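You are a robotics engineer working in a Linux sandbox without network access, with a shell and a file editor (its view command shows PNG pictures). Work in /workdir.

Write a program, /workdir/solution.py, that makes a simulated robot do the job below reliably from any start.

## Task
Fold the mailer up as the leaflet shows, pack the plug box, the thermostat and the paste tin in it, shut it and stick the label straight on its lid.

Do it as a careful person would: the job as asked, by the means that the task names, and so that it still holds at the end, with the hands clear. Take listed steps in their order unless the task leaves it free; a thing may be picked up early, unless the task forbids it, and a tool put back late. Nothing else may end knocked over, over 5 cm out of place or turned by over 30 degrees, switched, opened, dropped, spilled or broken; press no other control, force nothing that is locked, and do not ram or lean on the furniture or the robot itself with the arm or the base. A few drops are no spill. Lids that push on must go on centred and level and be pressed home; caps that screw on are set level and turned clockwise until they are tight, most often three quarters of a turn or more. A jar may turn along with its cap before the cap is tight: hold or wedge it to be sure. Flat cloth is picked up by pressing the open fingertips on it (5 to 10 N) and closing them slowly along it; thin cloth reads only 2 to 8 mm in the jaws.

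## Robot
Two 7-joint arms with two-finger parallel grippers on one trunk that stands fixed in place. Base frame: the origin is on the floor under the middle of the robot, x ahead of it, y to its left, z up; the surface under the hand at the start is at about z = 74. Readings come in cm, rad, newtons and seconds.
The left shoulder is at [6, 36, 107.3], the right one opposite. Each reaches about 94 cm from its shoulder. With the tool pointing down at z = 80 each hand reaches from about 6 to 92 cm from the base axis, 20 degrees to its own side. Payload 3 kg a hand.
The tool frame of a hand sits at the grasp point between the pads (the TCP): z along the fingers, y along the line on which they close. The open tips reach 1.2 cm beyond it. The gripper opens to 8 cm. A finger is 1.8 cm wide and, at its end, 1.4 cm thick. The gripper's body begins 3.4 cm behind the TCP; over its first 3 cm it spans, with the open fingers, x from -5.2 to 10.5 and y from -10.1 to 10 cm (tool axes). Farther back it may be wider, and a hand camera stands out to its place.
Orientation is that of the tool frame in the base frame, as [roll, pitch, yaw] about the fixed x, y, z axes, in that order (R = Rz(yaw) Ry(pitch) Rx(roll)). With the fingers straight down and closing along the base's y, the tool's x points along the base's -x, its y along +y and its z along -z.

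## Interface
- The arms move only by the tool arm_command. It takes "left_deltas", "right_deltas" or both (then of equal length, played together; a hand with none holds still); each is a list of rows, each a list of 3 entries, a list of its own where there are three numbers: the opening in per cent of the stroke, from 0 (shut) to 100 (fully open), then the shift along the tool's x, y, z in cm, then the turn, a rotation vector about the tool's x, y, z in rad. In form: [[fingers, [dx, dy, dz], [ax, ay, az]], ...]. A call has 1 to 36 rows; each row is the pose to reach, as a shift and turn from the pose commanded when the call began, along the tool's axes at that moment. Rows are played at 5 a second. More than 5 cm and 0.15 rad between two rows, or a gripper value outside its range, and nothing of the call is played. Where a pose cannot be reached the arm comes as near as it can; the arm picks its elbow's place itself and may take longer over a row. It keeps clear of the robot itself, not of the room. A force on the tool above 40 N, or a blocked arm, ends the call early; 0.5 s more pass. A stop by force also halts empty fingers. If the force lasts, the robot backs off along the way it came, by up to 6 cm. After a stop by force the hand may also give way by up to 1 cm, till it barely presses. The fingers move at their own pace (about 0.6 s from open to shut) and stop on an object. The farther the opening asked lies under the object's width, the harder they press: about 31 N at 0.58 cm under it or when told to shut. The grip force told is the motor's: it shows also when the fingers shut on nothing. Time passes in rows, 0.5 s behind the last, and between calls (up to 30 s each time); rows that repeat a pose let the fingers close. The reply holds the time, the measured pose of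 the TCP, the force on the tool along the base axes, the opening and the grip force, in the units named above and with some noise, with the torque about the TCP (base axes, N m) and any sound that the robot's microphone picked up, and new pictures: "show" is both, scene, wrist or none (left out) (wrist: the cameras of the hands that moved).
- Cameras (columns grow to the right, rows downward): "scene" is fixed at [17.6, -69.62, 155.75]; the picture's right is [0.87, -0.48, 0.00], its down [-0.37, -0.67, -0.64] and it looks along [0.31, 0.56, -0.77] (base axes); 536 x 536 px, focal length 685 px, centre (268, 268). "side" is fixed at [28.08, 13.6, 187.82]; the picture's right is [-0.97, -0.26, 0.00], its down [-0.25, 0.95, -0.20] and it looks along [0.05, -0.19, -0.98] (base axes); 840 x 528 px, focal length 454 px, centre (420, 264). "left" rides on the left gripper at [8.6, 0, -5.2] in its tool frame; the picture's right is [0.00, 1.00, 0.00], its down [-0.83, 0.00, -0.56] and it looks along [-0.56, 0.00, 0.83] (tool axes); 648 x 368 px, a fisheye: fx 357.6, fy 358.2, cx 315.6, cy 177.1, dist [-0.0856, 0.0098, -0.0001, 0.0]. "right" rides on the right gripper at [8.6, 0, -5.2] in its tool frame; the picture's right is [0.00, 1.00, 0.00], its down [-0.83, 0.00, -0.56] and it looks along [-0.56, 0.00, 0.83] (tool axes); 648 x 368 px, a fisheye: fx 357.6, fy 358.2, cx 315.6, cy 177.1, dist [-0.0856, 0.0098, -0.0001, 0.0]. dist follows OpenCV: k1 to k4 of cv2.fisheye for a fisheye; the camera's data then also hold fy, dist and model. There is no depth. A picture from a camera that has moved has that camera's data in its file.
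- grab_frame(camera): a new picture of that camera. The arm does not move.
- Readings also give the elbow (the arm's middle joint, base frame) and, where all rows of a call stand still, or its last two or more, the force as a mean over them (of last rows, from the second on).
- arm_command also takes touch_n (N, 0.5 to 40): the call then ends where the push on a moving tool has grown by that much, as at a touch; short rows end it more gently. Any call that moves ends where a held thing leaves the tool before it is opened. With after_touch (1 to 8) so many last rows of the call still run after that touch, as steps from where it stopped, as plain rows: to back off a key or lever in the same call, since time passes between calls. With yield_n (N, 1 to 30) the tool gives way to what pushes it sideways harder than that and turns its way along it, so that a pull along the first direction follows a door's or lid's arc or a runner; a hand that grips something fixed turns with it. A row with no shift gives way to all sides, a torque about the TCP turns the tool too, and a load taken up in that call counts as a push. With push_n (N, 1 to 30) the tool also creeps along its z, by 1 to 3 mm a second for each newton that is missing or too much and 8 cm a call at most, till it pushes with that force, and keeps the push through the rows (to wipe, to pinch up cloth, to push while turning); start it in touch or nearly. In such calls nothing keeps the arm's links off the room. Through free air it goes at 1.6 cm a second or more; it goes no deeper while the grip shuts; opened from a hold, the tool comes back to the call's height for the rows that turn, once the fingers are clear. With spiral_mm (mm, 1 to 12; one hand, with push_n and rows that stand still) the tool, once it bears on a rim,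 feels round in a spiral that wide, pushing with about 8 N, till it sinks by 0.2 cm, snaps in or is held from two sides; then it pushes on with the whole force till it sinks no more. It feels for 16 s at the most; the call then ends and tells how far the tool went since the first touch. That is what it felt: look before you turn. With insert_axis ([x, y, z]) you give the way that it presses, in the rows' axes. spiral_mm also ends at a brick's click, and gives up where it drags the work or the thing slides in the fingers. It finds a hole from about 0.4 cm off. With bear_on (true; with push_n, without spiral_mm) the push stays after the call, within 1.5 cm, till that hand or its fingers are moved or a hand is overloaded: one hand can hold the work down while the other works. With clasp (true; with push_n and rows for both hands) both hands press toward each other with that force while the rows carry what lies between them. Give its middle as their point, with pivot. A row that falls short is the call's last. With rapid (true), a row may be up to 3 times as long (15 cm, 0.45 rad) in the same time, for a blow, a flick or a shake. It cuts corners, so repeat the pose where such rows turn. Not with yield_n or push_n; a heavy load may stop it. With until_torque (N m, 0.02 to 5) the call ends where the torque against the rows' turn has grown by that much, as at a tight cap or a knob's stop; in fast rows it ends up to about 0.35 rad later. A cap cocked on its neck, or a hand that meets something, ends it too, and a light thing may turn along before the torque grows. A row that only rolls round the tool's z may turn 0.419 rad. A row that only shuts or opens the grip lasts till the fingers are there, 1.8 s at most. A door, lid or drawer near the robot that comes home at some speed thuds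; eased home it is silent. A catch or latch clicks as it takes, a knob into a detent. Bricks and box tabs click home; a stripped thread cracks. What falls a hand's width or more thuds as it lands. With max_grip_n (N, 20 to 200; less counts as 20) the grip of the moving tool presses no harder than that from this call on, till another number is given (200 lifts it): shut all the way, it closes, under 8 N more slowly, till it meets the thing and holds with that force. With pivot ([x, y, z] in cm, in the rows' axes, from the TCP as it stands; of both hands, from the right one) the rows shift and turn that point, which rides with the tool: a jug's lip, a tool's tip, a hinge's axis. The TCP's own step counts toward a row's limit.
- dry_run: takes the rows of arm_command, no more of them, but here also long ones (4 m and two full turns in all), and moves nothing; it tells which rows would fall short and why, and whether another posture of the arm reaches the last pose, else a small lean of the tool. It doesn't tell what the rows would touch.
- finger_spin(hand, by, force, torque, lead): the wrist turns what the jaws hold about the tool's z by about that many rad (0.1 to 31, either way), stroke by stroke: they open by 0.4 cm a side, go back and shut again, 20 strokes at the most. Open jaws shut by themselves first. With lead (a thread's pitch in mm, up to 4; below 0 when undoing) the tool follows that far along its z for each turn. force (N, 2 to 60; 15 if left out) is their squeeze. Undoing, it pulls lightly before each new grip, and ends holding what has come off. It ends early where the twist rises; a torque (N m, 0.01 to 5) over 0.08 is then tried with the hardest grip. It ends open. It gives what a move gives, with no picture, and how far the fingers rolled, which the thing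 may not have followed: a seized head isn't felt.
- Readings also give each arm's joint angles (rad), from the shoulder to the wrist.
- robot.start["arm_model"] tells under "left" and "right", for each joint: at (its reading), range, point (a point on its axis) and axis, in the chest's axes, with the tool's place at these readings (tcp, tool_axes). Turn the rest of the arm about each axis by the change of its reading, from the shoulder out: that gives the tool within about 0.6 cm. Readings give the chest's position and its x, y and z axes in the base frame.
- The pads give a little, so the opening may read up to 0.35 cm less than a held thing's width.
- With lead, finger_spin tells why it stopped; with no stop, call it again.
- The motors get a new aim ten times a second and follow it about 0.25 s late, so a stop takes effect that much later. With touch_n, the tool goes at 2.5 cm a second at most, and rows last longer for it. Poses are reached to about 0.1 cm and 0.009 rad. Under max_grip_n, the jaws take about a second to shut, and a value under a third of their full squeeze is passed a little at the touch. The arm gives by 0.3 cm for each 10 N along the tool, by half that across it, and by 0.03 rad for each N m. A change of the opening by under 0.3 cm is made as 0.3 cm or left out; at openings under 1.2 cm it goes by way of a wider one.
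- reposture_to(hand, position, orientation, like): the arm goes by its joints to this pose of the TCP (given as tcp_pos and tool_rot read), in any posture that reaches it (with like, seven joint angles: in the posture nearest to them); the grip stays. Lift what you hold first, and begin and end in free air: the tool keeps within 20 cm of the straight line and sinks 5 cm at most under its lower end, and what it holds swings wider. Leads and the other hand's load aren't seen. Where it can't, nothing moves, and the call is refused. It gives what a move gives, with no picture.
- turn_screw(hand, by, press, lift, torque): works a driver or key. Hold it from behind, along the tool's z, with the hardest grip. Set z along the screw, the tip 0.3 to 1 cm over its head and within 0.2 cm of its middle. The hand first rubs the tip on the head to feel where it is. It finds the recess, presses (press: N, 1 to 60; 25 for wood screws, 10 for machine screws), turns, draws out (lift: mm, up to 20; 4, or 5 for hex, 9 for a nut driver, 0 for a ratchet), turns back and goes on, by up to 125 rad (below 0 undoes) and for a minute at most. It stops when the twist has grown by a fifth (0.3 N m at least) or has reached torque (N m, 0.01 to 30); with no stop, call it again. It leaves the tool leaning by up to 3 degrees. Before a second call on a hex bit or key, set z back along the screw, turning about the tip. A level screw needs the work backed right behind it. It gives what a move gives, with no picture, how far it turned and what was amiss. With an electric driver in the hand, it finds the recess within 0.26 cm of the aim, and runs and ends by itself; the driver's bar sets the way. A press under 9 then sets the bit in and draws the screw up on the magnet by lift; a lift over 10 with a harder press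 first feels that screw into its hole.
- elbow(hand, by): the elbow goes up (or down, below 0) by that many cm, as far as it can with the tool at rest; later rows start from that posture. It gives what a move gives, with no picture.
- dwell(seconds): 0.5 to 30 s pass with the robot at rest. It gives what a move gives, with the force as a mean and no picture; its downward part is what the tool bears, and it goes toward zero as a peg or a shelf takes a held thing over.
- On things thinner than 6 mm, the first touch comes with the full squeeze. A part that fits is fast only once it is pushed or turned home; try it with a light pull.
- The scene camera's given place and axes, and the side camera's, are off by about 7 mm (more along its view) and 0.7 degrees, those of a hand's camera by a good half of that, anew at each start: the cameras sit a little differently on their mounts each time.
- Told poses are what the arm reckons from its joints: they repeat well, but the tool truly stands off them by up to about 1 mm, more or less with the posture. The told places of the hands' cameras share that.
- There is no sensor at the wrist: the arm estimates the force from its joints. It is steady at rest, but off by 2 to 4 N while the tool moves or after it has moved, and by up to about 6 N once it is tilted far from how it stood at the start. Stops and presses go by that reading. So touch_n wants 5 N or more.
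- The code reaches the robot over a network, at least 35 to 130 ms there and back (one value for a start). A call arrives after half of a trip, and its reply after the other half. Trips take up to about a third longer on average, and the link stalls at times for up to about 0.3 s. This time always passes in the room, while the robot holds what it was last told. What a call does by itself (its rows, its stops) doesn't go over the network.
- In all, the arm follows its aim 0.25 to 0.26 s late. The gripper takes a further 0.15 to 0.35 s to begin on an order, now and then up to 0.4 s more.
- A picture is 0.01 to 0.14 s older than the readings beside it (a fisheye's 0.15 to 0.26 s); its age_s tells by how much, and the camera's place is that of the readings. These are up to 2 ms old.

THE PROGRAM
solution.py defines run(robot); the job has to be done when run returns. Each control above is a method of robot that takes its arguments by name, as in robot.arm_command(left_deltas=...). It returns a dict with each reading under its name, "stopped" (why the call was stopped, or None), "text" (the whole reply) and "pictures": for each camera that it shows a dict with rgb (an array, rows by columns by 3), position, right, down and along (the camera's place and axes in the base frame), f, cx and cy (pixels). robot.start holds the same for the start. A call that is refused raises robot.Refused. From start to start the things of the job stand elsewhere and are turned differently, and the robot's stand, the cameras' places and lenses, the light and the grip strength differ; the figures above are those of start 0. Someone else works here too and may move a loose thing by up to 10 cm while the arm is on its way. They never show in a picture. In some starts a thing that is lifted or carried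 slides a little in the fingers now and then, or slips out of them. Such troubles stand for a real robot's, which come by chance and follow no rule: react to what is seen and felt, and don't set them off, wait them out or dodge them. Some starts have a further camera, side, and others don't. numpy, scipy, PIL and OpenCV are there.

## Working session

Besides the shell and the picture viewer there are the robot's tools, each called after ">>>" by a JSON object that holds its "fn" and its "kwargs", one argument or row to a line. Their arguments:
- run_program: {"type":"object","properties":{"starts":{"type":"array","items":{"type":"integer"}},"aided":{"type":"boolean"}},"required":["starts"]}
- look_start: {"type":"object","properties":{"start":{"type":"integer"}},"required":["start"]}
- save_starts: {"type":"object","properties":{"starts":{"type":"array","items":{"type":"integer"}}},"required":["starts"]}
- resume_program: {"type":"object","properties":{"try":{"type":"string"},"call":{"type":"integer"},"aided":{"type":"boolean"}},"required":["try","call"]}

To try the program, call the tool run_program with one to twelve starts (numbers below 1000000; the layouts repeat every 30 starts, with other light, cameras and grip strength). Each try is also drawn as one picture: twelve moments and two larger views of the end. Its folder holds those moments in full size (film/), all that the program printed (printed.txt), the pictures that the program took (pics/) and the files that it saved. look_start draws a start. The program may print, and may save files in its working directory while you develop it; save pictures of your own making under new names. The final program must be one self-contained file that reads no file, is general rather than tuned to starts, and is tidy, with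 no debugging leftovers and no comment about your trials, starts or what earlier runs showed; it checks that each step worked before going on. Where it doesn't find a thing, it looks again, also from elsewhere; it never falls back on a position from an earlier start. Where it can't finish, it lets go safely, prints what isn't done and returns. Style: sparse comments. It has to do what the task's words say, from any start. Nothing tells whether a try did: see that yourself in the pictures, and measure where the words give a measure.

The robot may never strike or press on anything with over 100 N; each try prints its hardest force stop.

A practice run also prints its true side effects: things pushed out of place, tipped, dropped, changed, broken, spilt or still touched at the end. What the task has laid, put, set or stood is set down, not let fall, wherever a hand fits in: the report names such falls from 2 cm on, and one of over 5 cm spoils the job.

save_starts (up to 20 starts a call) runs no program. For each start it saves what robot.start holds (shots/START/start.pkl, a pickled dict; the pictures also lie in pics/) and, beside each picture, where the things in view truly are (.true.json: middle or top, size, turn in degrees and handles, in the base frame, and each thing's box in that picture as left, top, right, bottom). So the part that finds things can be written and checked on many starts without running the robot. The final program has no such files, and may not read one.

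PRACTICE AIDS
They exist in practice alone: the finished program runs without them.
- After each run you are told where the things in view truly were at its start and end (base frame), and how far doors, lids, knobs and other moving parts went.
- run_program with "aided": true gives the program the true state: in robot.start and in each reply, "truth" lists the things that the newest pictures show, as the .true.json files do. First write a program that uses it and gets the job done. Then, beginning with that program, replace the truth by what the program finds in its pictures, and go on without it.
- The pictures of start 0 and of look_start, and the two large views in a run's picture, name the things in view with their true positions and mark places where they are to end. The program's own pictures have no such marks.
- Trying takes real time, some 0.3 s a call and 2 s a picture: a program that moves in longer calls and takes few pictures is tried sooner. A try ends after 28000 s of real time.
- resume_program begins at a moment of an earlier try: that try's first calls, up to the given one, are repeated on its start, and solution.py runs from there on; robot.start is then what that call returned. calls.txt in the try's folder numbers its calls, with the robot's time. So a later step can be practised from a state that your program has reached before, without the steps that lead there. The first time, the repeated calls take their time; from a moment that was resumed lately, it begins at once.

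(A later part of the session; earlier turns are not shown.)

```bash
cd /workdir; cat src/a_core.py
```

```text
"""Folds a roll-end mailer, packs it, shuts it and labels it. Lengths in cm, fold angles in degrees."""
import re
from collections import namedtuple
from contextlib import suppress
from itertools import product

import cv2
import numpy as np
from scipy.spatial import cKDTree
from scipy.spatial.transform import Rotation

TABLE = 74.0
TIP, HEEL = 1.22, -0.55
HANDS = ('left', 'right')
OTHER = {'left': 'right', 'right': 'left'}
SIDE = {'left': -1, 'right': 1}
EX, EY, EZ = np.eye(3)


class Failed(Exception):
    pass


# ---------------------------------------------------------------- geometry

def vec(*a):
    return np.array(a, float)


def unit(v):
    return np.asarray(v, float) / np.linalg.norm(v)


def sin(deg):
    return np.sin(np.radians(deg))


def cos(deg):
    return np.cos(np.radians(deg))


def wrap(deg, period=360):
    return (deg + period / 2) % period - period / 2


def span(a, b, step):
    return np.linspace(a, b, max(1, int(np.ceil(abs(b - a) / step))) + 1)


def rotvec(T):
    return cv2.Rodrigues(T[:3, :3].copy())[0].ravel()


def shift(*p):
    T = np.eye(4)
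    T[:3, 3] = np.hstack(p)
    return T


def turn(axis, deg, about=(0, 0, 0)):
    T = np.eye(4)
    T[:3, :3] = cv2.Rodrigues(unit(axis) * np.radians(deg))[0]
    T[:3, 3] = about - T[:3, :3] @ about
    return T


def inv(T):
    out = np.eye(4)
    out[:3, :3] = T[:3, :3].T
    out[:3, 3] = -T[:3, :3].T @ T[:3, 3]
    return out


def apply(T, points):
    return np.asarray(points, float) @ T[:3, :3].T + T[:3, 3]


def on_table(x, y, yaw):
    return shift(x, y, TABLE) @ turn(EZ, yaw)


def yaw_of(T):
    return np.degrees(np.arctan2(T[1, 0], T[0, 0]))


def tool(point, z, x, at=(0, 0, 0)):
    """The tool pose with these z and x axes that puts its own point `at` on `point`."""
    z = unit(z)
    x = unit(x - z * np.dot(x, z))
    T = np.eye(4)
    T[:3, :3] = np.column_stack([x, np.cross(z, x), z])
    T[:3, 3] = point - T[:3, :3] @ at
    return T


def between(A, B, step=4.0, angle=8.0):
    """Poses on the straight way from A (left out) to B."""
    r, d = rotvec(inv(A) @ B), B[:3, 3] - A[:3, 3]
    n = max(1, int(np.ceil(max(np.linalg.norm(d) / step, np.degrees(np.linalg.norm(r)) / angle) - 1e-6)))
    out = []
    for k in range(1, n + 1):
        T = shift(d * k / n) @ A
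        T[:3, :3] = A[:3, :3] @ cv2.Rodrigues(r * k / n)[0]
        out.append(T)
    return out


def dense(start, poses, step=4.0, angle=7.5):
    out = [start]
    for T in poses:
        out += between(out[-1], T, step, angle)
    return out[1:]


def mirrored(T, s):
    """A tool pose for the mailer's right side (s = 1) or its mirror image on the left (s = -1)."""
    return np.diag([s, 1, 1, 1.0]) @ T @ np.diag([1, s, 1, 1.0])


# ---------------------------------------------------------------- the mailer
# Its frame: origin on the table under the floor's middle, x along the walls with the ears, y toward the lid.

CARD = 0.3
HALF_X, HALF_Y, WALL, LID, TUCK = 9.33, 6.15, 6.5, 11.98, 5.87


def _panels():
    def both(half):
        return half + [(-x, y) for x, y in half[::-1]]

    ear = [(9, 6.5), (14.7, 6.7), (14.7, 10.9), (12.2, 12.25), (9, 12.4)]
    wing = [(8.22, 13), (9.7, 13.4), (11.2, 14.5), (12.6, 16.1), (13.8, 18.15), (13.8, 22.05), (8.22, 24.02)]
    table = {
        'floor': (None, (0, 0), EX, both([(HALF_X, -HALF_Y), (HALF_X, HALF_Y)])),
        'front': ('floor', (0, -HALF_Y), -EX, both([(9, -12.65), (9, -HALF_Y)])),
        'back': ('floor', (0, HALF_Y), EX, both([(9, HALF_Y), (9, 12.65)])),
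        'lid': ('back', (0, 12.65), EX, both([(8.22, 12.65), (8.22, 24.63)])),
        'tuck': ('lid', (0, 24.63), EX, both([(7.72, 24.63), (7.7, 28.7), (7.15, 29.95), (5.8, 30.6)])),
    }
    for side, s in SIDE.items():
        for name, parent, x, outline in (
                ('front ear', 'front', 9, [(x, -y) for x, y in ear]),
                ('back ear', 'back', 9, ear),
                ('wing', 'lid', 8.22, wing),
                ('outer', 'floor', HALF_X, [(HALF_X, -6.2), (15.83, -6.2), (15.83, 6.2), (HALF_X, 6.2)]),
                ('top', side + ' outer', 15.83, [(15.83, -5.9), (16.52, -5.8), (16.52, 5.8), (15.83, 5.9)]),
                ('inner', side + ' top', 16.52, [(16.52, -5.8), (22.95, -5.5), (22.95, 5.5), (16.52, 5.8)])):
            table[f'{side} {name}'] = (parent, (s * x, 0), -s * EY, [(s * x, y) for x, y in outline])
    return {name: (parent, vec(*hinge, CARD / 2), axis, np.array([(x, y, CARD / 2) for x, y in outline]))
            for name, (parent, hinge, axis, outline) in table.items()}


PANELS = _panels()


def panel_frames(folds):
    """For each panel the motion that takes it from the flat blank to its folded place."""
    frames = {None: np.eye(4)}
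    for name, (parent, hinge, axis, _) in PANELS.items():
        frames[name] = frames[parent] @ turn(axis, folds.get(name, 0), hinge)
    del frames[None]
    return frames


# ---------------------------------------------------------------- the arms

class Arm:
    """Kinematics of one arm, to tell beforehand which ways it can go."""

    def __init__(self, start, hand):
        model = start['arm_model'][hand]
        chest = shift(start['chest position'])
        chest[:3, :3] = np.array(start['chest axes']).T
        self.q0 = np.array(model['at'])
        self.low, self.high = np.array(model['range']).T
        points, axes = apply(chest, model['point']), np.array([chest[:3, :3] @ unit(a) for a in model['axis']])
        self.lines = np.stack([points, axes], -1)
        self.twists = np.array([(turn(a, 90, p) - turn(a, -90, p)) / 2 for p, a in zip(points, axes)])
        self.tool0 = chest @ shift(model['tcp'])
        self.tool0[:3, :3] = chest[:3, :3] @ np.array(model['tool_axes']).T
        self.side = SIDE[hand]

    def forward(self, q):
        """The tool's pose, and a point on each joint's axis and its direction."""
        angles = (q - self.q0)[:, None, None]
        frames = np.eye(4) + np.sin(angles) * self.twists + (1 - np.cos(angles)) * (self.twists @ self.twists)
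        for i in range(1, 7):
            frames[i] = frames[i - 1] @ frames[i]
        points, axes = (frames[:, :3, :3] @ self.lines).T
        return frames[6] @ self.tool0, points.T + frames[:, :3, 3], axes.T

    def jacobian(self, q):
        T, points, axes = self.forward(q)
        return T, np.vstack([np.cross(axes, T[:3, 3] - points).T / 30, axes.T])

    def solve(self, goal, q):
        """The joint angles that reach the goal with the least change from q, or None."""
        low, high = self.low + 0.05, self.high - 0.05
        for _ in range(20):
            T, J = self.jacobian(q)
            error = np.r_[(goal[:3, 3] - T[:3, 3]) / 30, rotvec(goal @ inv(T))]
            if np.abs(error).max() < 0.002:
                return q
            free = np.ones(7)
            for _ in range(2):
                step = (J * free).T @ np.linalg.solve(J * free @ J.T + 1e-3 * np.eye(6), error)
                free = free * ~((q + step < low) | (q + step > high))
            q = np.clip(q + step * min(1, 0.3 / (np.abs(step).max() + 1e-9)), low, high)
        return None

    def swivel(self, q):
        """How far the elbow is swung outward from its highest place."""
        shoulder, _, _, elbow, wrist, _, _ = self.forward(q)[1]
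        line = unit(wrist - shoulder)
        left = unit(np.cross(EZ, line))
        return np.degrees(np.arctan2(-self.side * left @ (elbow - shoulder), np.cross(line, left) @ (elbow - shoulder)))

    def margin(self, postures):
        """How far these postures keep from the joints' limits, and from where the arm's way cannot be foreseen."""
        q = np.array(postures)
        singular = np.hypot(q[:, [1, 5]], np.cos(q[:, [2, 4]]))
        return min((q - self.low).min(), (self.high - q).min(), singular.min() - 0.2)

    def swing(self, q, steps):
        """The postures through which the elbow swings by so many steps, either way, with the tool at rest; or None."""
        out, goal, ahead = [q], self.forward(q)[0], np.eye(7)[2] * steps
        for _ in range(abs(steps)):
            null = np.linalg.svd(self.jacobian(q)[1])[2][-1]
            ahead = 0.3 * null * np.sign(null @ ahead)
            q = self.solve(goal, q + ahead)
            if q is None or np.linalg.norm(q - out[-1] - ahead) > 0.1:
                return None
            out.append(q)
        return out[1:]

    def courses(self, q, T, parts):
        """Ways through parts (poses, swings that may follow them), each as all its postures and those of each swing."""
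        if not parts:
            yield [], []
            return
        poses, choices = parts[0]
        passed = self.follow(dense(T, poses, 8, 15), q)
        for steps in choices if passed else ():
            swung = self.swing(passed[-1], steps)
            if swung is not None:
                for postures, swings in self.courses((passed + swung)[-1], poses[-1], parts[1:]):
                    yield passed + swung + postures, [swung] + swings

    def follow(self, poses, q):
        """Joint angles along a dense way, or None."""
        out = []
        for T in poses:
            q = self.solve(T, q)
            if q is None:
                return None
            out.append(q)
        return out

    def balls(self, q):
        """Spheres (x, y, z, r) round the arm, from the elbow to the flange."""
        T, points, axes = self.forward(q)
        elbow, wrist, cover = points[3], points[4], axes[5] * self.side * np.sign(self.lines[5, 1, 1])
        ahead = unit(np.sign(axes[4] @ (wrist - elbow)) * axes[4])
        out = [(*elbow, 8.5), (*(elbow + points[1]) / 2, 8)]
        out += [(*(wrist - ahead * d), 6.2) for d in (0, 20, 26, 32, 38)]
        out += [(*(wrist - ahead * d + cover * c), 5) for d, c in ((0, 7.5), (7, 8), (14, 6.5), (20, 4))]
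        out += [(*(T[:3, 3] - d * T[:3, 2]), 5) for d in (13, 17, 21, 25)]
        return np.array(out)


def hand_boxes(opening):
    """Boxes (low corner, high corner) round the gripper in its tool frame; the fingers come first."""
    g = opening / 25
    fingers = [((-0.9, g, HEEL), (0.9, g + 1.45, TIP)), ((-1.05, g, -1.5), (1.05, g + 2.05, HEEL)),
               ((-1.05, g, -3.4), (1.05, g + 2.65, -1.5))]
    fingers += [((a[0], -b[1], a[2]), (b[0], -a[1], b[2])) for a, b in fingers]
    return np.array(fingers + [((-2, -10.2, -5), (2, 10.2, -3.4)), ((-3.1, -10.2, -10.4), (3.1, 10.2, -5)),
                               ((-5.2, -1.5, -9), (-2, 1.5, -5.3)), ((7, -1.4, -7.6), (10.5, 1.4, -4)),
                               ((3, -0.7, -9.6), (7.5, 0.7, -6.6))])


def box_points(boxes, gap):
    out = []
    for low, high in boxes:
        grid = np.stack(np.meshgrid(*[span(a, b, gap) for a, b in zip(low, high)]), -1).reshape(-1, 3)
        out.append(grid[((grid == low) | (grid == high)).any(1)])
    return np.vstack(out)


HAND_BOXES = np.array([*hand_boxes(100), ((-4.2, -4.2, -29), (4.2, 4.2, -10.4))])
HAND = box_points(HAND_BOXES, 2)
BALL = np.array([unit(p) for p in box_points([((-1, -1, -1), (1, 1, 1))], 1)])


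def box_distance(points, boxes):
    """Signed distance of each point from the nearest box."""
    d = np.maximum(boxes[:, 0].T[..., None] - points.T[:, None], points.T[:, None] - boxes[:, 1].T[..., None]).copy()
    return (np.sqrt((np.maximum(d, 0) ** 2).sum(0)) + np.minimum(d.max(0), 0)).min(0)


def leaning(azimuth, lean, spin):
    """The tool's turn when it leans toward that azimuth; at spin 0 its camera is on top."""
    d = vec(cos(azimuth), sin(azimuth), 0)
    return tool(vec(0, 0, 0), -d * sin(lean) - EZ * cos(lean), -d * cos(lean) + EZ * sin(lean)) @ turn(EZ, spin)


def outer_face(name, gap=0.25):
    outline = PANELS[name][3][:, :2].astype(np.float32)
    grid = np.stack(np.meshgrid(*map(span, outline.min(0), outline.max(0), (gap, gap))), -1).reshape(-1, 2)
    return np.array([(x, y, 0) for x, y in grid if cv2.pointPolygonTest(outline, (float(x), float(y)), True) > -0.01])


FACES = {name: outer_face(name) for name in PANELS}


def against(R, name, point, folds):
    """The tool, turned by R, with its shut fingers just touching a panel's outer face, their tip over that point."""
    F = panel_frames(folds)[name]
    face, fingers = apply(F, FACES[name]), hand_boxes(0)[:6]
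    T = shift(apply(F, (*point, -7))) @ R @ shift(0, 0, -TIP)
    for _ in range(16):
        T = shift(F[:3, 2] * box_distance(apply(inv(T), face), fingers).min()) @ T
    return T
```

```bash
cd /workdir; sed -n 1,92p src/b_rig.py; echo ......; sed -n 165,274p src/b_rig.py; cat src/f_run.py
```

```text
# ---------------------------------------------------------------- moving

class Stopped(Failed):
    pass


class Slipped(Stopped):
    pass


class Short(Stopped):
    pass


def upright(T):
    """The nearest pose with the fingers straight down."""
    axis = np.cross(T[:3, 2], -EZ)
    if np.linalg.norm(axis) < 1e-4:
        return T.copy()
    return turn(axis, np.degrees(np.arccos(np.clip(-T[2, 2], -1, 1))), T[:3, 3]) @ T


def raised(T, z):
    return shift(0, 0, max(0, z - T[2, 3])) @ T


def back_off(T, d):
    return T @ shift(0, 0, -d)


def aloft(hand, x, aside=42):
    return tool(vec(x, -aside * SIDE[hand], TABLE + 35), -EZ, -EX)


def arm_gap(A, B, T):
    """The room from one arm to the other and its hand at T, but for that between the last links, which no posture changes."""
    gaps = np.linalg.norm(A[:, None, :3] - B[:, :3], axis=2) - A[:, 3:] - B[:, 3]
    to_hand = box_distance(apply(inv(T), A[:-4, :3]), HAND_BOXES) - A[:-4, 3]
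    return min(gaps[:-4].min(), gaps[:, :-4].min(), to_hand.min())


def leads(first, last, height):
    """Ways from one pose to another by which the hand rises over that height and turns there upright."""
    for long, top, (cut, rise) in product((False, True), (height, height + 7, height + 14), ((0, 8), (0.25, 8), (0, 0))):
        A, B = upright(raised(first, top)), upright(raised(last, top))
        swing = wrap(yaw_of(B) - yaw_of(A))
        swing -= 360 * np.sign(swing) * long
        over = [shift(t * (B[:3, 3] - A[:3, 3])) @ turn(EZ, t * swing, A[:3, 3]) @ A for t in span(cut, 1 - cut, 0.25)]
        ends = [raised(T, min(top, T[2, 3] + rise, TABLE + 18 if cut else top)) for T in (first, last)]
        yield ends[:1] + over + ends[1:] + [last]


CLEAR = TABLE + 28
SWINGS = 0, 2, -2, 4, -4, 7, -7, 10, -10
SEEDS = [(0, 0, 0, 2.1, twist, 1, roll) for twist, roll in ((0, 0), (0, -2), (2.2, -2), (2.2, 1), (-2.2, -2), (-2.2, 1))]


class Rig:
    """The robot with absolute poses (4 x 4, base frame) for rows. `obstacles` gives points to keep clear of."""

    def __init__(self, robot, obstacles):
        self.robot, self.reply, self.obstacles = robot, robot.start, obstacles
        self.arms = {h: Arm(robot.start, h) for h in HANDS}
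        self.aim = {h: self.pose(h) for h in HANDS}
        self.strained, self.bearing, self.heard = set(), {}, ''
        self.opening = {h: 100.0 if self.width(h) > 7.5 else 12.5 * self.width(h) for h in HANDS}

    def pose(self, hand):
        T = shift(self.reply[hand + '_tcp_pos'])
        T[:3, :3] = Rotation.from_euler('xyz', self.reply[hand + '_tool_rot']).as_matrix()
        return T

    def joints(self, hand):
        return np.array(self.reply[hand + '_joint angles'])

    def width(self, hand):
        return self.reply[hand + '_grip_width']

    def force(self, hand):
        return np.array(self.reply[hand + '_wrist_force'])

    def solids(self, hand, margin=0):
        return [ball[:3] + (ball[3] + margin) * BALL for ball in self.arms[hand].balls(self.joints(hand))]

    def picture(self, camera):
        return self.robot.grab_frame(camera=camera)['pictures'][camera]

    def wait(self, seconds):
        self.reply = self.robot.dwell(seconds=seconds)

......
    def relax(self, hand):
        """Lifts a hand that has pressed: only in free air does its reading tell where the robot is aiming it."""
        if hand in self.strained:
            self.go(hand, [shift(0, 0, 3) @ self.aim[hand]], step=1)
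            self.aim[hand] = self.pose(hand)
            self.strained.remove(hand)

    def lacking(self, hand, goal):
        """A measure of how much room the hand lacks at some poses on its way to the goal."""
        other = OTHER[hand]
        points = np.vstack([self.obstacles(), apply(self.aim[other], HAND[::3]), *self.solids(other, 0.8)[2:-4]])

        def room(poses):
            return min(box_distance(apply(inv(T), points), HAND_BOXES).min() for T in poses)

        enough = min(2, room([self.aim[hand], goal]) - 0.3)
        return lambda start, poses: max(0, enough - room(dense(start, poses, 3, 15)))

    def cost(self, hand, postures, spread):
        """How ill a course suits the arm. With `spread` its elbow is wanted well out, to leave room for the other."""
        arm, other = self.arms[hand], self.arms[OTHER[hand]].balls(self.joints(OTHER[hand]))
        gap, q = min(arm_gap(arm.balls(q), other, self.aim[OTHER[hand]]) for q in postures[::-2]), postures[-1]
        off = max(0, abs(arm.swivel(q) - 27) / 15 - 1) if spread else max(0, -25 - arm.swivel(q)) / 15
        return max(0, 4 - gap) / 2 + max(0, abs(q[2]) - 1.1) + off + 4 * max(0, 0.2 - arm.margin(postures))

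    def route(self, hand, way, height, spread=False):
        """The cost of getting to a way's first pose so that the arm can go on along it, and the stages of that.

        A stage is a list of poses to pass, and one of (pose, posture) to take by the joints after them."""
        arm, T0, q0 = self.arms[hand], self.aim[hand], self.joints(hand)
        best, stages, tried, lacking = np.inf, None, 0, self.lacking(hand, way[0])
        for lead in leads(T0, way[0], height):
            lack = lacking(T0, lead)
            if lack > best - 0.1:
                continue
            parts = [(lead[:2], (0, 4, -4, 8, -8)), (lead[2:-2], SWINGS), (lead[-2:] + way[1:], (0,))]
            for postures, swings in arm.courses(q0, T0, parts):
                cost, tried = lack + self.cost(hand, postures, spread), tried + 1
                if cost < best - 0.05:
                    best, stages = cost, [(poses, [(poses[-1], q) for q in swung[::-3][::-1]])
                                          for poses, swung in zip((lead[:2], lead[2:-2], lead[-2:]), swings)]
                if best < lack + 0.01 * tried:
                    break
            if best < 0.01 * tried:
                break
        up, top = (raised(T, max(height + 8, CLEAR)) for T in (T0, way[0]))
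        lack = 0.7 + lacking(T0, [up, top, way[0]])
        for seed in SEEDS if best > lack + 0.3 else ():
            for postures, (swung, _) in arm.courses(vec(*seed), top, [([top], SWINGS), (way, (0,))]):
                cost = lack + self.cost(hand, postures[len(swung):], spread)
                if cost < best - 0.05:
                    best, stages = cost, [([up], [(top, postures[len(swung)])]), ([top, way[0]], [])]
        return best, stages

    def reaches(self, hand, way, height):
        return self.route(hand, way, height)[1] is not None

    def take_route(self, hand, stages, opening):
        due = []
        for k, (poses, postures) in enumerate(stages):
            due += [T if opening is None or not k else (T, opening) for T in poses]
            if postures or k == len(stages) - 1:
                self.go(hand, due, step=4.8, slack=3)
                due = []
            for T, q in postures:
                if T[2, 3] > CLEAR - 0.1 or np.abs(q - self.joints(hand)).max() < 1.2:
                    self.reposture(hand, T, q)

    def travel(self, hand, way, height, opening=None, spread=False):
        """Goes to the first pose of a way, in a posture that suits the rest of it."""
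        self.relax(hand)
        for _ in range(3):
            cost, stages = self.route(hand, way, height, spread)
            if stages is None:
                break
            with suppress(Short):
                self.take_route(hand, stages, opening)
                if self.prepare(hand, way, spread) < cost + 0.8:
                    break
        if np.linalg.norm((self.aim[hand] - way[0])[:3, 3]) > 3:
            raise Failed(f'the {hand} arm cannot reach there')

    def prepare(self, hand, way, spread=False):
        """Swings the elbow, where the hand stands, if another posture suits the way better. Returns the way's cost."""
        best, choice = np.inf, []
        parts = [([self.aim[hand]], SWINGS), (way, (0,))]
        for postures, (swung, _) in self.arms[hand].courses(self.joints(hand), self.aim[hand], parts):
            cost = self.cost(hand, postures, spread)
            if cost < best - 0.2:
                best, choice = cost, swung
            if best < 0.2:
                break
        for q in choice[::-2][::-1]:
            self.reposture(hand, self.aim[hand], q)
        return best

    def reposture(self, hand, T, q):
        try:
            self.reply = self.robot.reposture_to(hand=hand, position=T[:3, 3].tolist(), like=list(map(float, q)),
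                                                 orientation=Rotation.from_matrix(T[:3, :3]).as_euler('xyz').tolist())
            self.aim[hand] = T
        except self.robot.Refused:
            pass

    def rest(self, hand, aside=42):
        """Takes a hand up and out of the other's way, and unwinds the arm if it has turned right round."""
        if abs(self.joints(hand)[2]) > 1.6 or abs(self.joints(hand)[4]) > 2.3:
            self.travel(hand, [aloft(hand, 57)], TABLE + 30)
            self.reposture(hand, aloft(hand, 57), SEEDS[0])
        self.travel(hand, [aloft(hand, 42, aside)], TABLE + 30)


def run(robot):
    job = Job(robot)
    steps = [('finding the things', job.survey), ('folding the mailer', job.fold_up), ('packing it', job.fill),
             ('shutting it', job.shut), ('labelling it', job.stick)]
    for k, (_, step) in enumerate(steps):
        try:
            step()
        except Exception as trouble:
            job.withdraw()
            print(f'Stopped ({trouble}). Not done: {", ".join(name for name, _ in steps[k:])}.')
            return
    print('The mailer is folded, packed, shut and labelled.')
```

```bash
cd /workdir; sed -n 1,400p src/e_job.py
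```

```text
# ---------------------------------------------------------------- the job

class Job:
    """`box` and `folds` are the mailer as last known; `holder` is the hand that pinches its front wall, at `grasp`."""

    def __init__(self, robot):
        self.rig = Rig(robot, self.obstacles)
        self.cameras = {hand: Camera() for hand in HANDS}
        self.box, self.folds, self.items = np.eye(4), {}, {}
        self.holder = self.grasp = self.near = self.left = self.label = None

    def obstacles(self):
        points = [apply(self.box @ F, FACES[name][::37]) for name, F in panel_frames(self.folds).items()]
        if self.label is not None:
            points.append(apply(self.label, box_points(FEEDER, 2)))
        return np.vstack(points)

    def placed(self, hand, way):
        """A way given for the mailer's right side, on this hand's side of it in the base frame."""
        return [(self.box @ mirrored(T, SIDE[hand]), opening) for T, opening in way]

    def outward(self, hand, distance):
        return shift(distance * SIDE[hand] * self.box[:3, 0])

    # ------------------------------------------------------------ looking

    def view(self, hand):
        rig = self.rig
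        rig.wait(0.5)
        blocks = []
        for h in HANDS:
            boxes = hand_boxes(12.5 * rig.width(h)) + vec(-0.25, 0.25)[:, None]
            blocks += [apply(rig.pose(h), box_points([b], 99)) for b in (boxes[:7] if h == hand else boxes)]
        return View(rig.picture(hand), self.cameras[hand], blocks + rig.solids(OTHER[hand]))

    def look(self, hand, target, azimuth, tilt, distance, height=100):
        """A view of the target; the azimuth is counted from ahead toward the hand's own side."""
        for aim in ((azimuth, tilt), ((azimuth + 180) / 2, tilt + 10), (180, 34)):
            pose = viewpoint(target, -SIDE[hand] * aim[0], aim[1], distance)
            if self.rig.reaches(hand, [pose], height):
                break
        self.rig.travel(hand, [pose], height)
        return self.view(hand)

    def survey(self):
        """Finds the table's edges and the things, and learns from several views of the blank how the cameras sit."""
        wide = {h: self.look(h, vec(55, y, TABLE), 180, 15, 52) for h, y in (('left', 34), ('right', -20))}
        for view in wide.values():
            learn_table_colour(view)
        views = list(wide.values())
        for _ in range(3):
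            target = np.clip(apply(spot_blank(views), MIDDLE), (50, -2, 0), (60, 10, TABLE))
            views = []
            for hand in HANDS:
                self.rig.rest(OTHER[hand])
                views += [self.look(hand, target, *aim) for aim in ((50, 20, 38), (130, 25, 46), (215, 15, 42))]
            self.rig.rest('right')
            self.box, share = calibrate(views, spot_blank(views))
            if share > 0.7:
                break
        else:
            raise Failed('the flat blank was not found')
        self.near, self.left = table_edges(list(wide.values()))
        self.label = self.search('label', 'right', vec(55, -25), wide['right']) @ shift(0, 0, FEEDER_TOP)
        self.items = {name: self.search(name, 'left', vec(55, 34), wide['left']) for name in ITEMS}

    def search(self, name, hand, around, view=None):
        """Looks for a thing all over the table, from one place after another."""
        low, high, views = vec(self.near, -50), vec(self.near + 52, self.left), []
        stands = [np.clip(around, (48, -30), (62, 40))] + [vec(x, -SIDE[hand] * y) for x, y in ((50, 40), (62, 25), (52, 5))]
        for stand in stands:
            views.append(view or self.look(hand, vec(*stand, TABLE), 180, 15, 46, 104))
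            score, pose = spot(name, views[-1], low, high)
            if score > 0.3:
                return pose
            view = None
        for view in views if name in self.items else ():
            pose = self.fallen(name, view, low, high)
            if pose is not None:
                return pose
        raise Failed(f'the {name} was not found')

    def fallen(self, name, view, low, high):
        """The pose of an item that lies any way up in this part of the table, or None."""
        known = [apply(self.label, box_points(FEEDER[:1] + vec(-1, 1)[:, None], 99))]
        known += mailer_solids(self.box, self.folds) if self.folds else []
        for other, place in self.items.items():
            if other != name:
                known += [slab(disc(r + 0.8) + (x, y, 0), TABLE, TABLE + 4) for x, y, r in footprint(other, place)]
        return spot_fallen(view, np.maximum(low, (self.near + 1.5, -50)),
                           np.minimum(high, (self.near + FREE_DEPTH, self.left - 1.5)), known)

    def locate_blank(self, views):
        box = spot_blank(views)
        x, _, share = fit(views, [view.card() for view in views], lambda x: mailer_solids(on_table(*x), {}),
                          np.r_[box[:2, 3], yaw_of(box)], (3, 3, 10))
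        if share > 0.6:
            self.box = on_table(*x)
        return share > 0.6

    def find_blank(self):
        """Finds the flat blank from where the hands stand, or else from higher up."""
        if self.locate_blank([self.view(h) for h in HANDS]):
            return
        views = []
        for hand in HANDS:
            self.rig.rest(OTHER[hand])
            views.append(self.look(hand, vec(52, -8 * SIDE[hand], TABLE), 130, 25, 48))
        self.rig.rest('right')
        if not self.locate_blank(views):
            raise Failed('the flat blank was not found')

    def locate(self, hand, azimuth=90, tilt=34, across=3):
        """Finds the mailer as it stands now with this hand's camera, and returns the view."""
        for aim in ((azimuth, tilt, 42), (azimuth + 30, 20, 50)):
            view = self.look(hand, apply(self.box, (across * SIDE[hand], 3, 3)), *aim, 104)
            share, box = track(view, self.box, self.folds)
            if share < 0.7:
                share, box = max((share, box), track(view, spot_mailer(view, self.box, self.folds), self.folds), key=lambda s: s[0])
            if share > 0.45:
                break
        else:
            raise Failed('the mailer was not found')
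        self.box = box
        if self.holder:
            _, y, z = apply(inv(box), self.rig.pose(self.holder)[:3, 3]) - PANELS['front'][1]
            self.folds['front'] = np.degrees(np.arctan2(z, -y))
            self.grasp = inv(box @ front_at(self.folds['front'])) @ self.rig.pose(self.holder)
        return view

    def fold(self, step, hand, name, least, *aim):
        """Does a step until the panel is seen to stay folded at least that far."""
        for _ in range(3):
            step(hand)
            if fold_seen(self.locate(hand, *aim), self.box, self.folds, name) > least:
                return
        raise Failed(f'the {name} does not stay folded')

    # ------------------------------------------------------------ handling the items

    def item_gap(self, name, place):
        """The room that is left between an item at this place, with the fingers beside it, and the other items."""
        gaps = [99]
        for other, T in self.items.items():
            if other != name:
                for A, B in ((footprint(name, place, True), footprint(other, T)),
                             (footprint(name, place), footprint(other, T, other not in ROUND))):
                    gaps.append((np.linalg.norm(A[:, None, :2] - B[:, :2], axis=2) - A[:, 2:] - B[:, 2]).min())
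        return min(gaps)

    def hover(self, name, grasp):
        """Takes the open left hand over an item, wherever that now is. Returns its frame, and whether it stands upright."""
        def room(frame):
            around = box_distance(apply(inv(frame @ grasp), self.obstacles()), HAND_BOXES).min() + 0.5
            return min(1, self.item_gap(name, frame), around)

        for _ in range(6):
            item = self.items[name]
            frame = max((item @ turn(EZ, a) for a in ((0, -30, 30, -60, 60, -90) if name in ROUND else (0,))), key=room)
            self.rig.travel('left', [back_off(frame @ grasp, 11), frame @ grasp], 92, 100)
            view, low, high = self.view('left'), item[:2, 3] - 13, item[:2, 3] + 13
            score, seen = spot(name, view, low, high)
            if score < 0.45:
                seen = self.fallen(name, view, low, high)
            if seen is None:
                self.items[name] = self.search(name, 'left', item[:2, 3])
                continue
            self.items[name] = seen = on_table(*seen[:2, 3], -90) if name in ROUND else seen
            if np.linalg.norm((seen - item)[:2, 3]) < 1.5 and abs(wrap(yaw_of(seen) - yaw_of(item))) < 20:
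                return seen @ inv(item) @ frame, score >= 0.45
            self.tell('item %s moved %s score %.2f' % (name, (seen - item)[:2, 3], score))
        raise Failed(f'the {name} was not found')

    def pick(self, name, lean=0):
        """Takes an item in the left hand and returns the tool's pose in the item's frame."""
        rig, item = self.rig, ITEMS[name]
        for _ in range(5):
            grasp = tool(vec(0, 0, item.height), vec(0, sin(lean), -cos(lean)), -EY)
            frame, upright = self.hover(name, grasp)
            grasp[2, 3] = item.height if upright else 2.3
            G = frame @ grasp
            rig.go('left', [back_off(G, 5)])
            if not rig.touch('left', [G], 0.5, 12):
                rig.grip('left', 0, max_grip_n=200)
                if abs(rig.width('left') - item.width) < 0.3 or not upright and rig.width('left') > 1.2:
                    return grasp
                rig.grip('left', 100)
            self.tell('missed %s upright %s' % (name, upright))
            rig.go('left', [back_off(G, 7)])
        raise Failed(f'could not take the {name}')

    def carry(self, name, grasp, places):
        """Takes the held item over these places on the table, no higher than the other items call for."""
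        way = [self.rig.aim['left']] + [place @ grasp for place in places]
        free = all(self.item_gap(name, T @ inv(grasp)) > 0 for T in dense(way[0], way[1:], 2, 15))
        self.rig.go('left', [shift(0, 0, 1.6 if free else 5.6) @ T for T in way])

    def set_down(self, name, grasp, place):
        P = place @ shift(0, 0, 0.1) @ grasp
        self.rig.touch('left', [P], 0.3, 10)
        self.rig.grip('left', 100)
        self.rig.go('left', [back_off(P, 8)])
        self.items[name] = place

    def slipped(self, name):
        """Gets out of the way of an item that has left the fingers, and lets it come to rest."""
        rig = self.rig
        self.items[name] = on_table(*rig.aim['left'][:2, 3], -90)
        rig.go('left', [raised(rig.aim['left'], TABLE + 14)])
        rig.wait(4)

    def park(self, name, place):
        grasp = self.pick(name)
        try:
            self.carry(name, grasp, [place])
            self.set_down(name, grasp, place)
        except Slipped:
            self.slipped(name)
            self.items[name] = self.search(name, 'left', self.items[name][:2, 3])

    def pack(self, name):
        """Brings an item round the open lid and over the left wall, and sets it down inside."""
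        rig, place = self.rig, ITEMS[name].place
        grasp = self.pick(name, ITEMS[name].lean)
        x, y, _ = apply(inv(self.box), rig.aim['left'][:3, 3])
        gate = self.box @ shift(-27, place[1] - 3, 0)
        over = [self.box @ shift(*p, 8.4) @ grasp for p in ((-16, place[1] - 3), place[:2] - (2, 3), place[:2])]
        P = self.box @ shift(place - grasp[2, 3] * EZ) @ grasp
        try:
            self.carry(name, grasp, [self.box @ shift(-27, y, 0)] * int(x > -27 and y > 3) + [gate])
            rig.go('left', over)
            if rig.touch('left', [P], 0.5, 10) and rig.aim['left'][2, 3] > P[2, 3] + 1.5:
                self.tell('blocked')
                rig.go('left', over[::-1] + [gate @ shift(0, 0, 2) @ grasp])
                return self.set_down(name, grasp, gate)
            rig.grip('left', min(100, 12.5 * (rig.width('left') + 0.6)))
            rig.go('left', over[:0:-1], step=1.5)
        except Slipped:
            self.slipped(name)

    def holds(self, view, name):
        score, pose = spot(name, view, self.box[:2, 3] - 7, self.box[:2, 3] + 7)
        return score > 0.22 and (np.abs(apply(inv(self.box), pose[:3, 3])[:2]) < (7.5, 5)).all()

    # ------------------------------------------------------------ laying the blank out

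    def make_room(self, swept):
        """Sets aside the items that are in the way of these points."""
        swept = cKDTree(swept[swept[:, 2] < TABLE + 5.5, :2])
        spots = [on_table(x, y, -90) for x in np.arange(self.near + 7, 83) for y in np.arange(self.left - 5, 25, -1)
                 if np.hypot(x - 6, y - 36) < 76]

        def clear(name, place):
            circles = footprint(name, place)
            return (swept.query(circles[:, :2])[0] - circles[:, 2]).min()

        for _ in range(9):
            due = [name for name in ITEMS if clear(name, self.items[name]) < 1.5]
            if self.item_gap('plug box', self.items['plug box']) < 0.3:
                due = sorted(ROUND, key=lambda name: np.linalg.norm((self.items[name] - self.items['plug box'])[:2, 3]))
            if not due:
                return self.rig.rest('left')
            name, here = due[0], self.items[due[0]][:2, 3]
            for place in sorted(spots, key=lambda T: np.linalg.norm(T[:2, 3] - here) - 1.2 * T[1, 3]):
                if clear(name, place) > 2.5 and self.item_gap(name, place) > 1:
                    self.park(name, place)
                    break
            else:
                break
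        raise Failed('could not clear the work place')

    def blank_off(self, place):
        miss = blank_place(self.box) - place
        return max(np.hypot(*miss[:2]), abs(wrap(miss[2])) / 4)

    def drag(self, last):
        """Slides the flat blank to a place under the fingertips of both hands; tells whether all went as planned."""
        rig, first = self.rig, blank_place(self.box)
        first[2] = last[2] + wrap(first[2] - last[2])
        way = [blank_at(*p) for p in [first, *blank_way(first, last, 0.45, 1.2)]]
        up = {h: shift(0, -5 * SIDE[h], 24) for h in HANDS}
        for holds in drag_holds(first, last, self.label):
            ways = {h: [B @ holds[h] for B in way] for h in HANDS}
            leads = {h: [up[h] @ ways[h][0]] + ways[h][::4] for h in HANDS}
            if all(rig.reaches(h, leads[h], 86) for h in HANDS):
                break
        else:
            raise Failed('the blank is out of reach')
        for hand in sorted(HANDS, key=lambda h: SIDE[h] * (leads[h][0] - rig.aim[h])[1, 3]):
            rig.travel(hand, leads[hand], 86, 0, spread=True)
        if self.locate_blank([self.view(h) for h in HANDS]) and self.blank_off(first) > 1.5:
            self.tell('blank moved')
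            return False
        for z, step in ((5, 4), (0.7, 2), (-0.05, 0.1)):
            rig.play({h: rig.rows(h, [shift(0, 0, z) @ ways[h][0]], step) for h in HANDS})
        rig.play({h: [(shift(0, 0, -0.05) @ T, 0) for T in ways[h]] for h in HANDS})
        rig.play({h: rig.rows(h, [shift(0, 0, 2) @ rig.aim[h], up[h] @ rig.aim[h]]) for h in HANDS})
        self.find_blank()
        self.note('dragged')
        return self.blank_off(last) < 4

    def lay_out(self):
        """Clears the work place and brings the blank there, its front wall jutting out over the table's edge."""
        place = work_place(self.near, self.label)
        for _ in range(6):
            stops, swept = drag_plan(self.box, self.near, place[1, 3], self.label)
            self.make_room(np.vstack([swept, swept_beside(place, 'left'), apply(place, BLANK)]))
            if all(map(self.drag, stops)):
                overhang = self.near - apply(self.box, (7, -HALF_Y - WALL, 0))[0]
                if abs(overhang - OVERHANG) < 1.3 and abs(wrap(yaw_of(self.box) + 90)) < 8:
                    return place
        raise Failed('the blank would not slide to the edge')

    # ------------------------------------------------------------ holding the mailer

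    def hold_down(self, hand, T):
        rig = self.rig
        rig.travel(hand, [shift(0, 0, 5) @ T, T], 90, 0, spread=True)
        rig.go(hand, [shift(0, 0, 0.6) @ T], step=1.5)
        rig.go(hand, [shift(0, 0, -0.15) @ T], step=0.08)
        rig.bear(hand, 20)

    def pinch_card(self, hand, force=200):
        """Shuts the fingers and tells whether one layer of card is between them."""
        self.rig.grip(hand, 0, max_grip_n=force)
        return 0.12 < self.rig.width(hand) < 0.5

    def let_go(self, hand):
        self.rig.grip(hand, max(30, self.rig.opening[hand]))
        self.rig.go(hand, [back_off(self.rig.aim[hand], 6)], step=1.5)

    def unhand(self, hand):
        self.rig.relax(hand)
        self.rig.go(hand, [shift(0, 0, 4) @ self.rig.aim[hand]])
        self.rig.rest(hand)

    def take_panel(self, hand, way, opening, force, height=92):
        """Pinches a panel's edge at the first pose of a way, and returns the way in the base frame."""
        for _ in range(3):
            poses = self.placed(hand, way)
            G = poses[0][0]
            self.rig.travel(hand, [back_off(G, 5)] + [T for T, _ in poses], height, opening, spread=hand == self.holder)
            self.rig.go(hand, [G], step=1)
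            if self.pinch_card(hand, force):
                return poses
            self.tell('pinch missed %.2f' % self.rig.width(hand))
            self.let_go(hand)
            holder, self.holder = self.holder, None if hand == self.holder else self.holder
            self.locate(hand)
            self.holder = holder
        raise Failed('could not pinch the card')

    def take_front(self, hand, angle=72):
        """Hooks the front wall's edge with the heel of the near pad, raises it between the open fingers and pinches it."""
        rig, G = self.rig, pinch(hand, 6.5, 0) @ shift(0, 0, 0.9)
        P = self.box @ front_at(angle) @ G

        def hooking(a, lap, under=0):
            point = apply(self.box @ front_at(a), (G[0, 3], -HALF_Y - WALL + lap, -under))
            opening = np.interp(a, (30, angle), (100, 50))
            return tool(point, P[:3, 2], P[:3, 0], at=(0, opening / 25 * SIDE[hand], HEEL)), opening

        way = [hooking(0, -1.2, 0.3), hooking(0, 0.55, 0.3)]
        way += [hooking(a, np.interp(a, (0, 45, angle), (0.55, 0.65, 0.95))) for a in span(0, angle, 3)]
        rig.travel(hand, [back_off(way[0][0], 6)] + [T for T, _ in way], 88, 100, spread=True)
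        self.hold_down(OTHER[hand], self.box @ mirrored(presser(2, 3, 60), -SIDE[hand]))
        rig.go(hand, way[:1], step=1)
        rig.go(hand, way[1:10], step=0.3)
        rig.go(hand, way[9:] + [(P, 8)], step=0.4)
        if self.pinch_card(hand):
            self.holder, self.grasp, self.folds['front'] = hand, G, angle
        else:
            self.let_go(hand)
        self.note('pinched')
        self.unhand(OTHER[hand])

    def front_pose(self, angle, box=None):
        return (self.box if box is None else box) @ front_at(angle) @ self.grasp

    def bend_front(self, angle):
        self.rig.go(self.holder, [self.front_pose(a) for a in span(self.folds['front'], angle, 4)])
        self.folds['front'] = angle

    def slide(self, box):
        way = [shift(0, 0, 0.5) @ B for B in [self.box] + between(self.box, box, 1.5, 3)] + [box]
        self.rig.go(self.holder, [self.front_pose(self.folds['front'], B) for B in way])
        self.box = box

    def hold_front(self, hand):
        self.holder, self.grasp, self.folds['front'] = hand, pinch(hand), 82
        self.take_panel(hand, [(front_at(82) @ pinch('right'), 0)], 35, 200)

    def change_hands(self):
        old = self.holder
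        self.bend_front(82)
        self.let_go(old)
        self.rig.rest(old)
        self.hold_front(OTHER[old])
```

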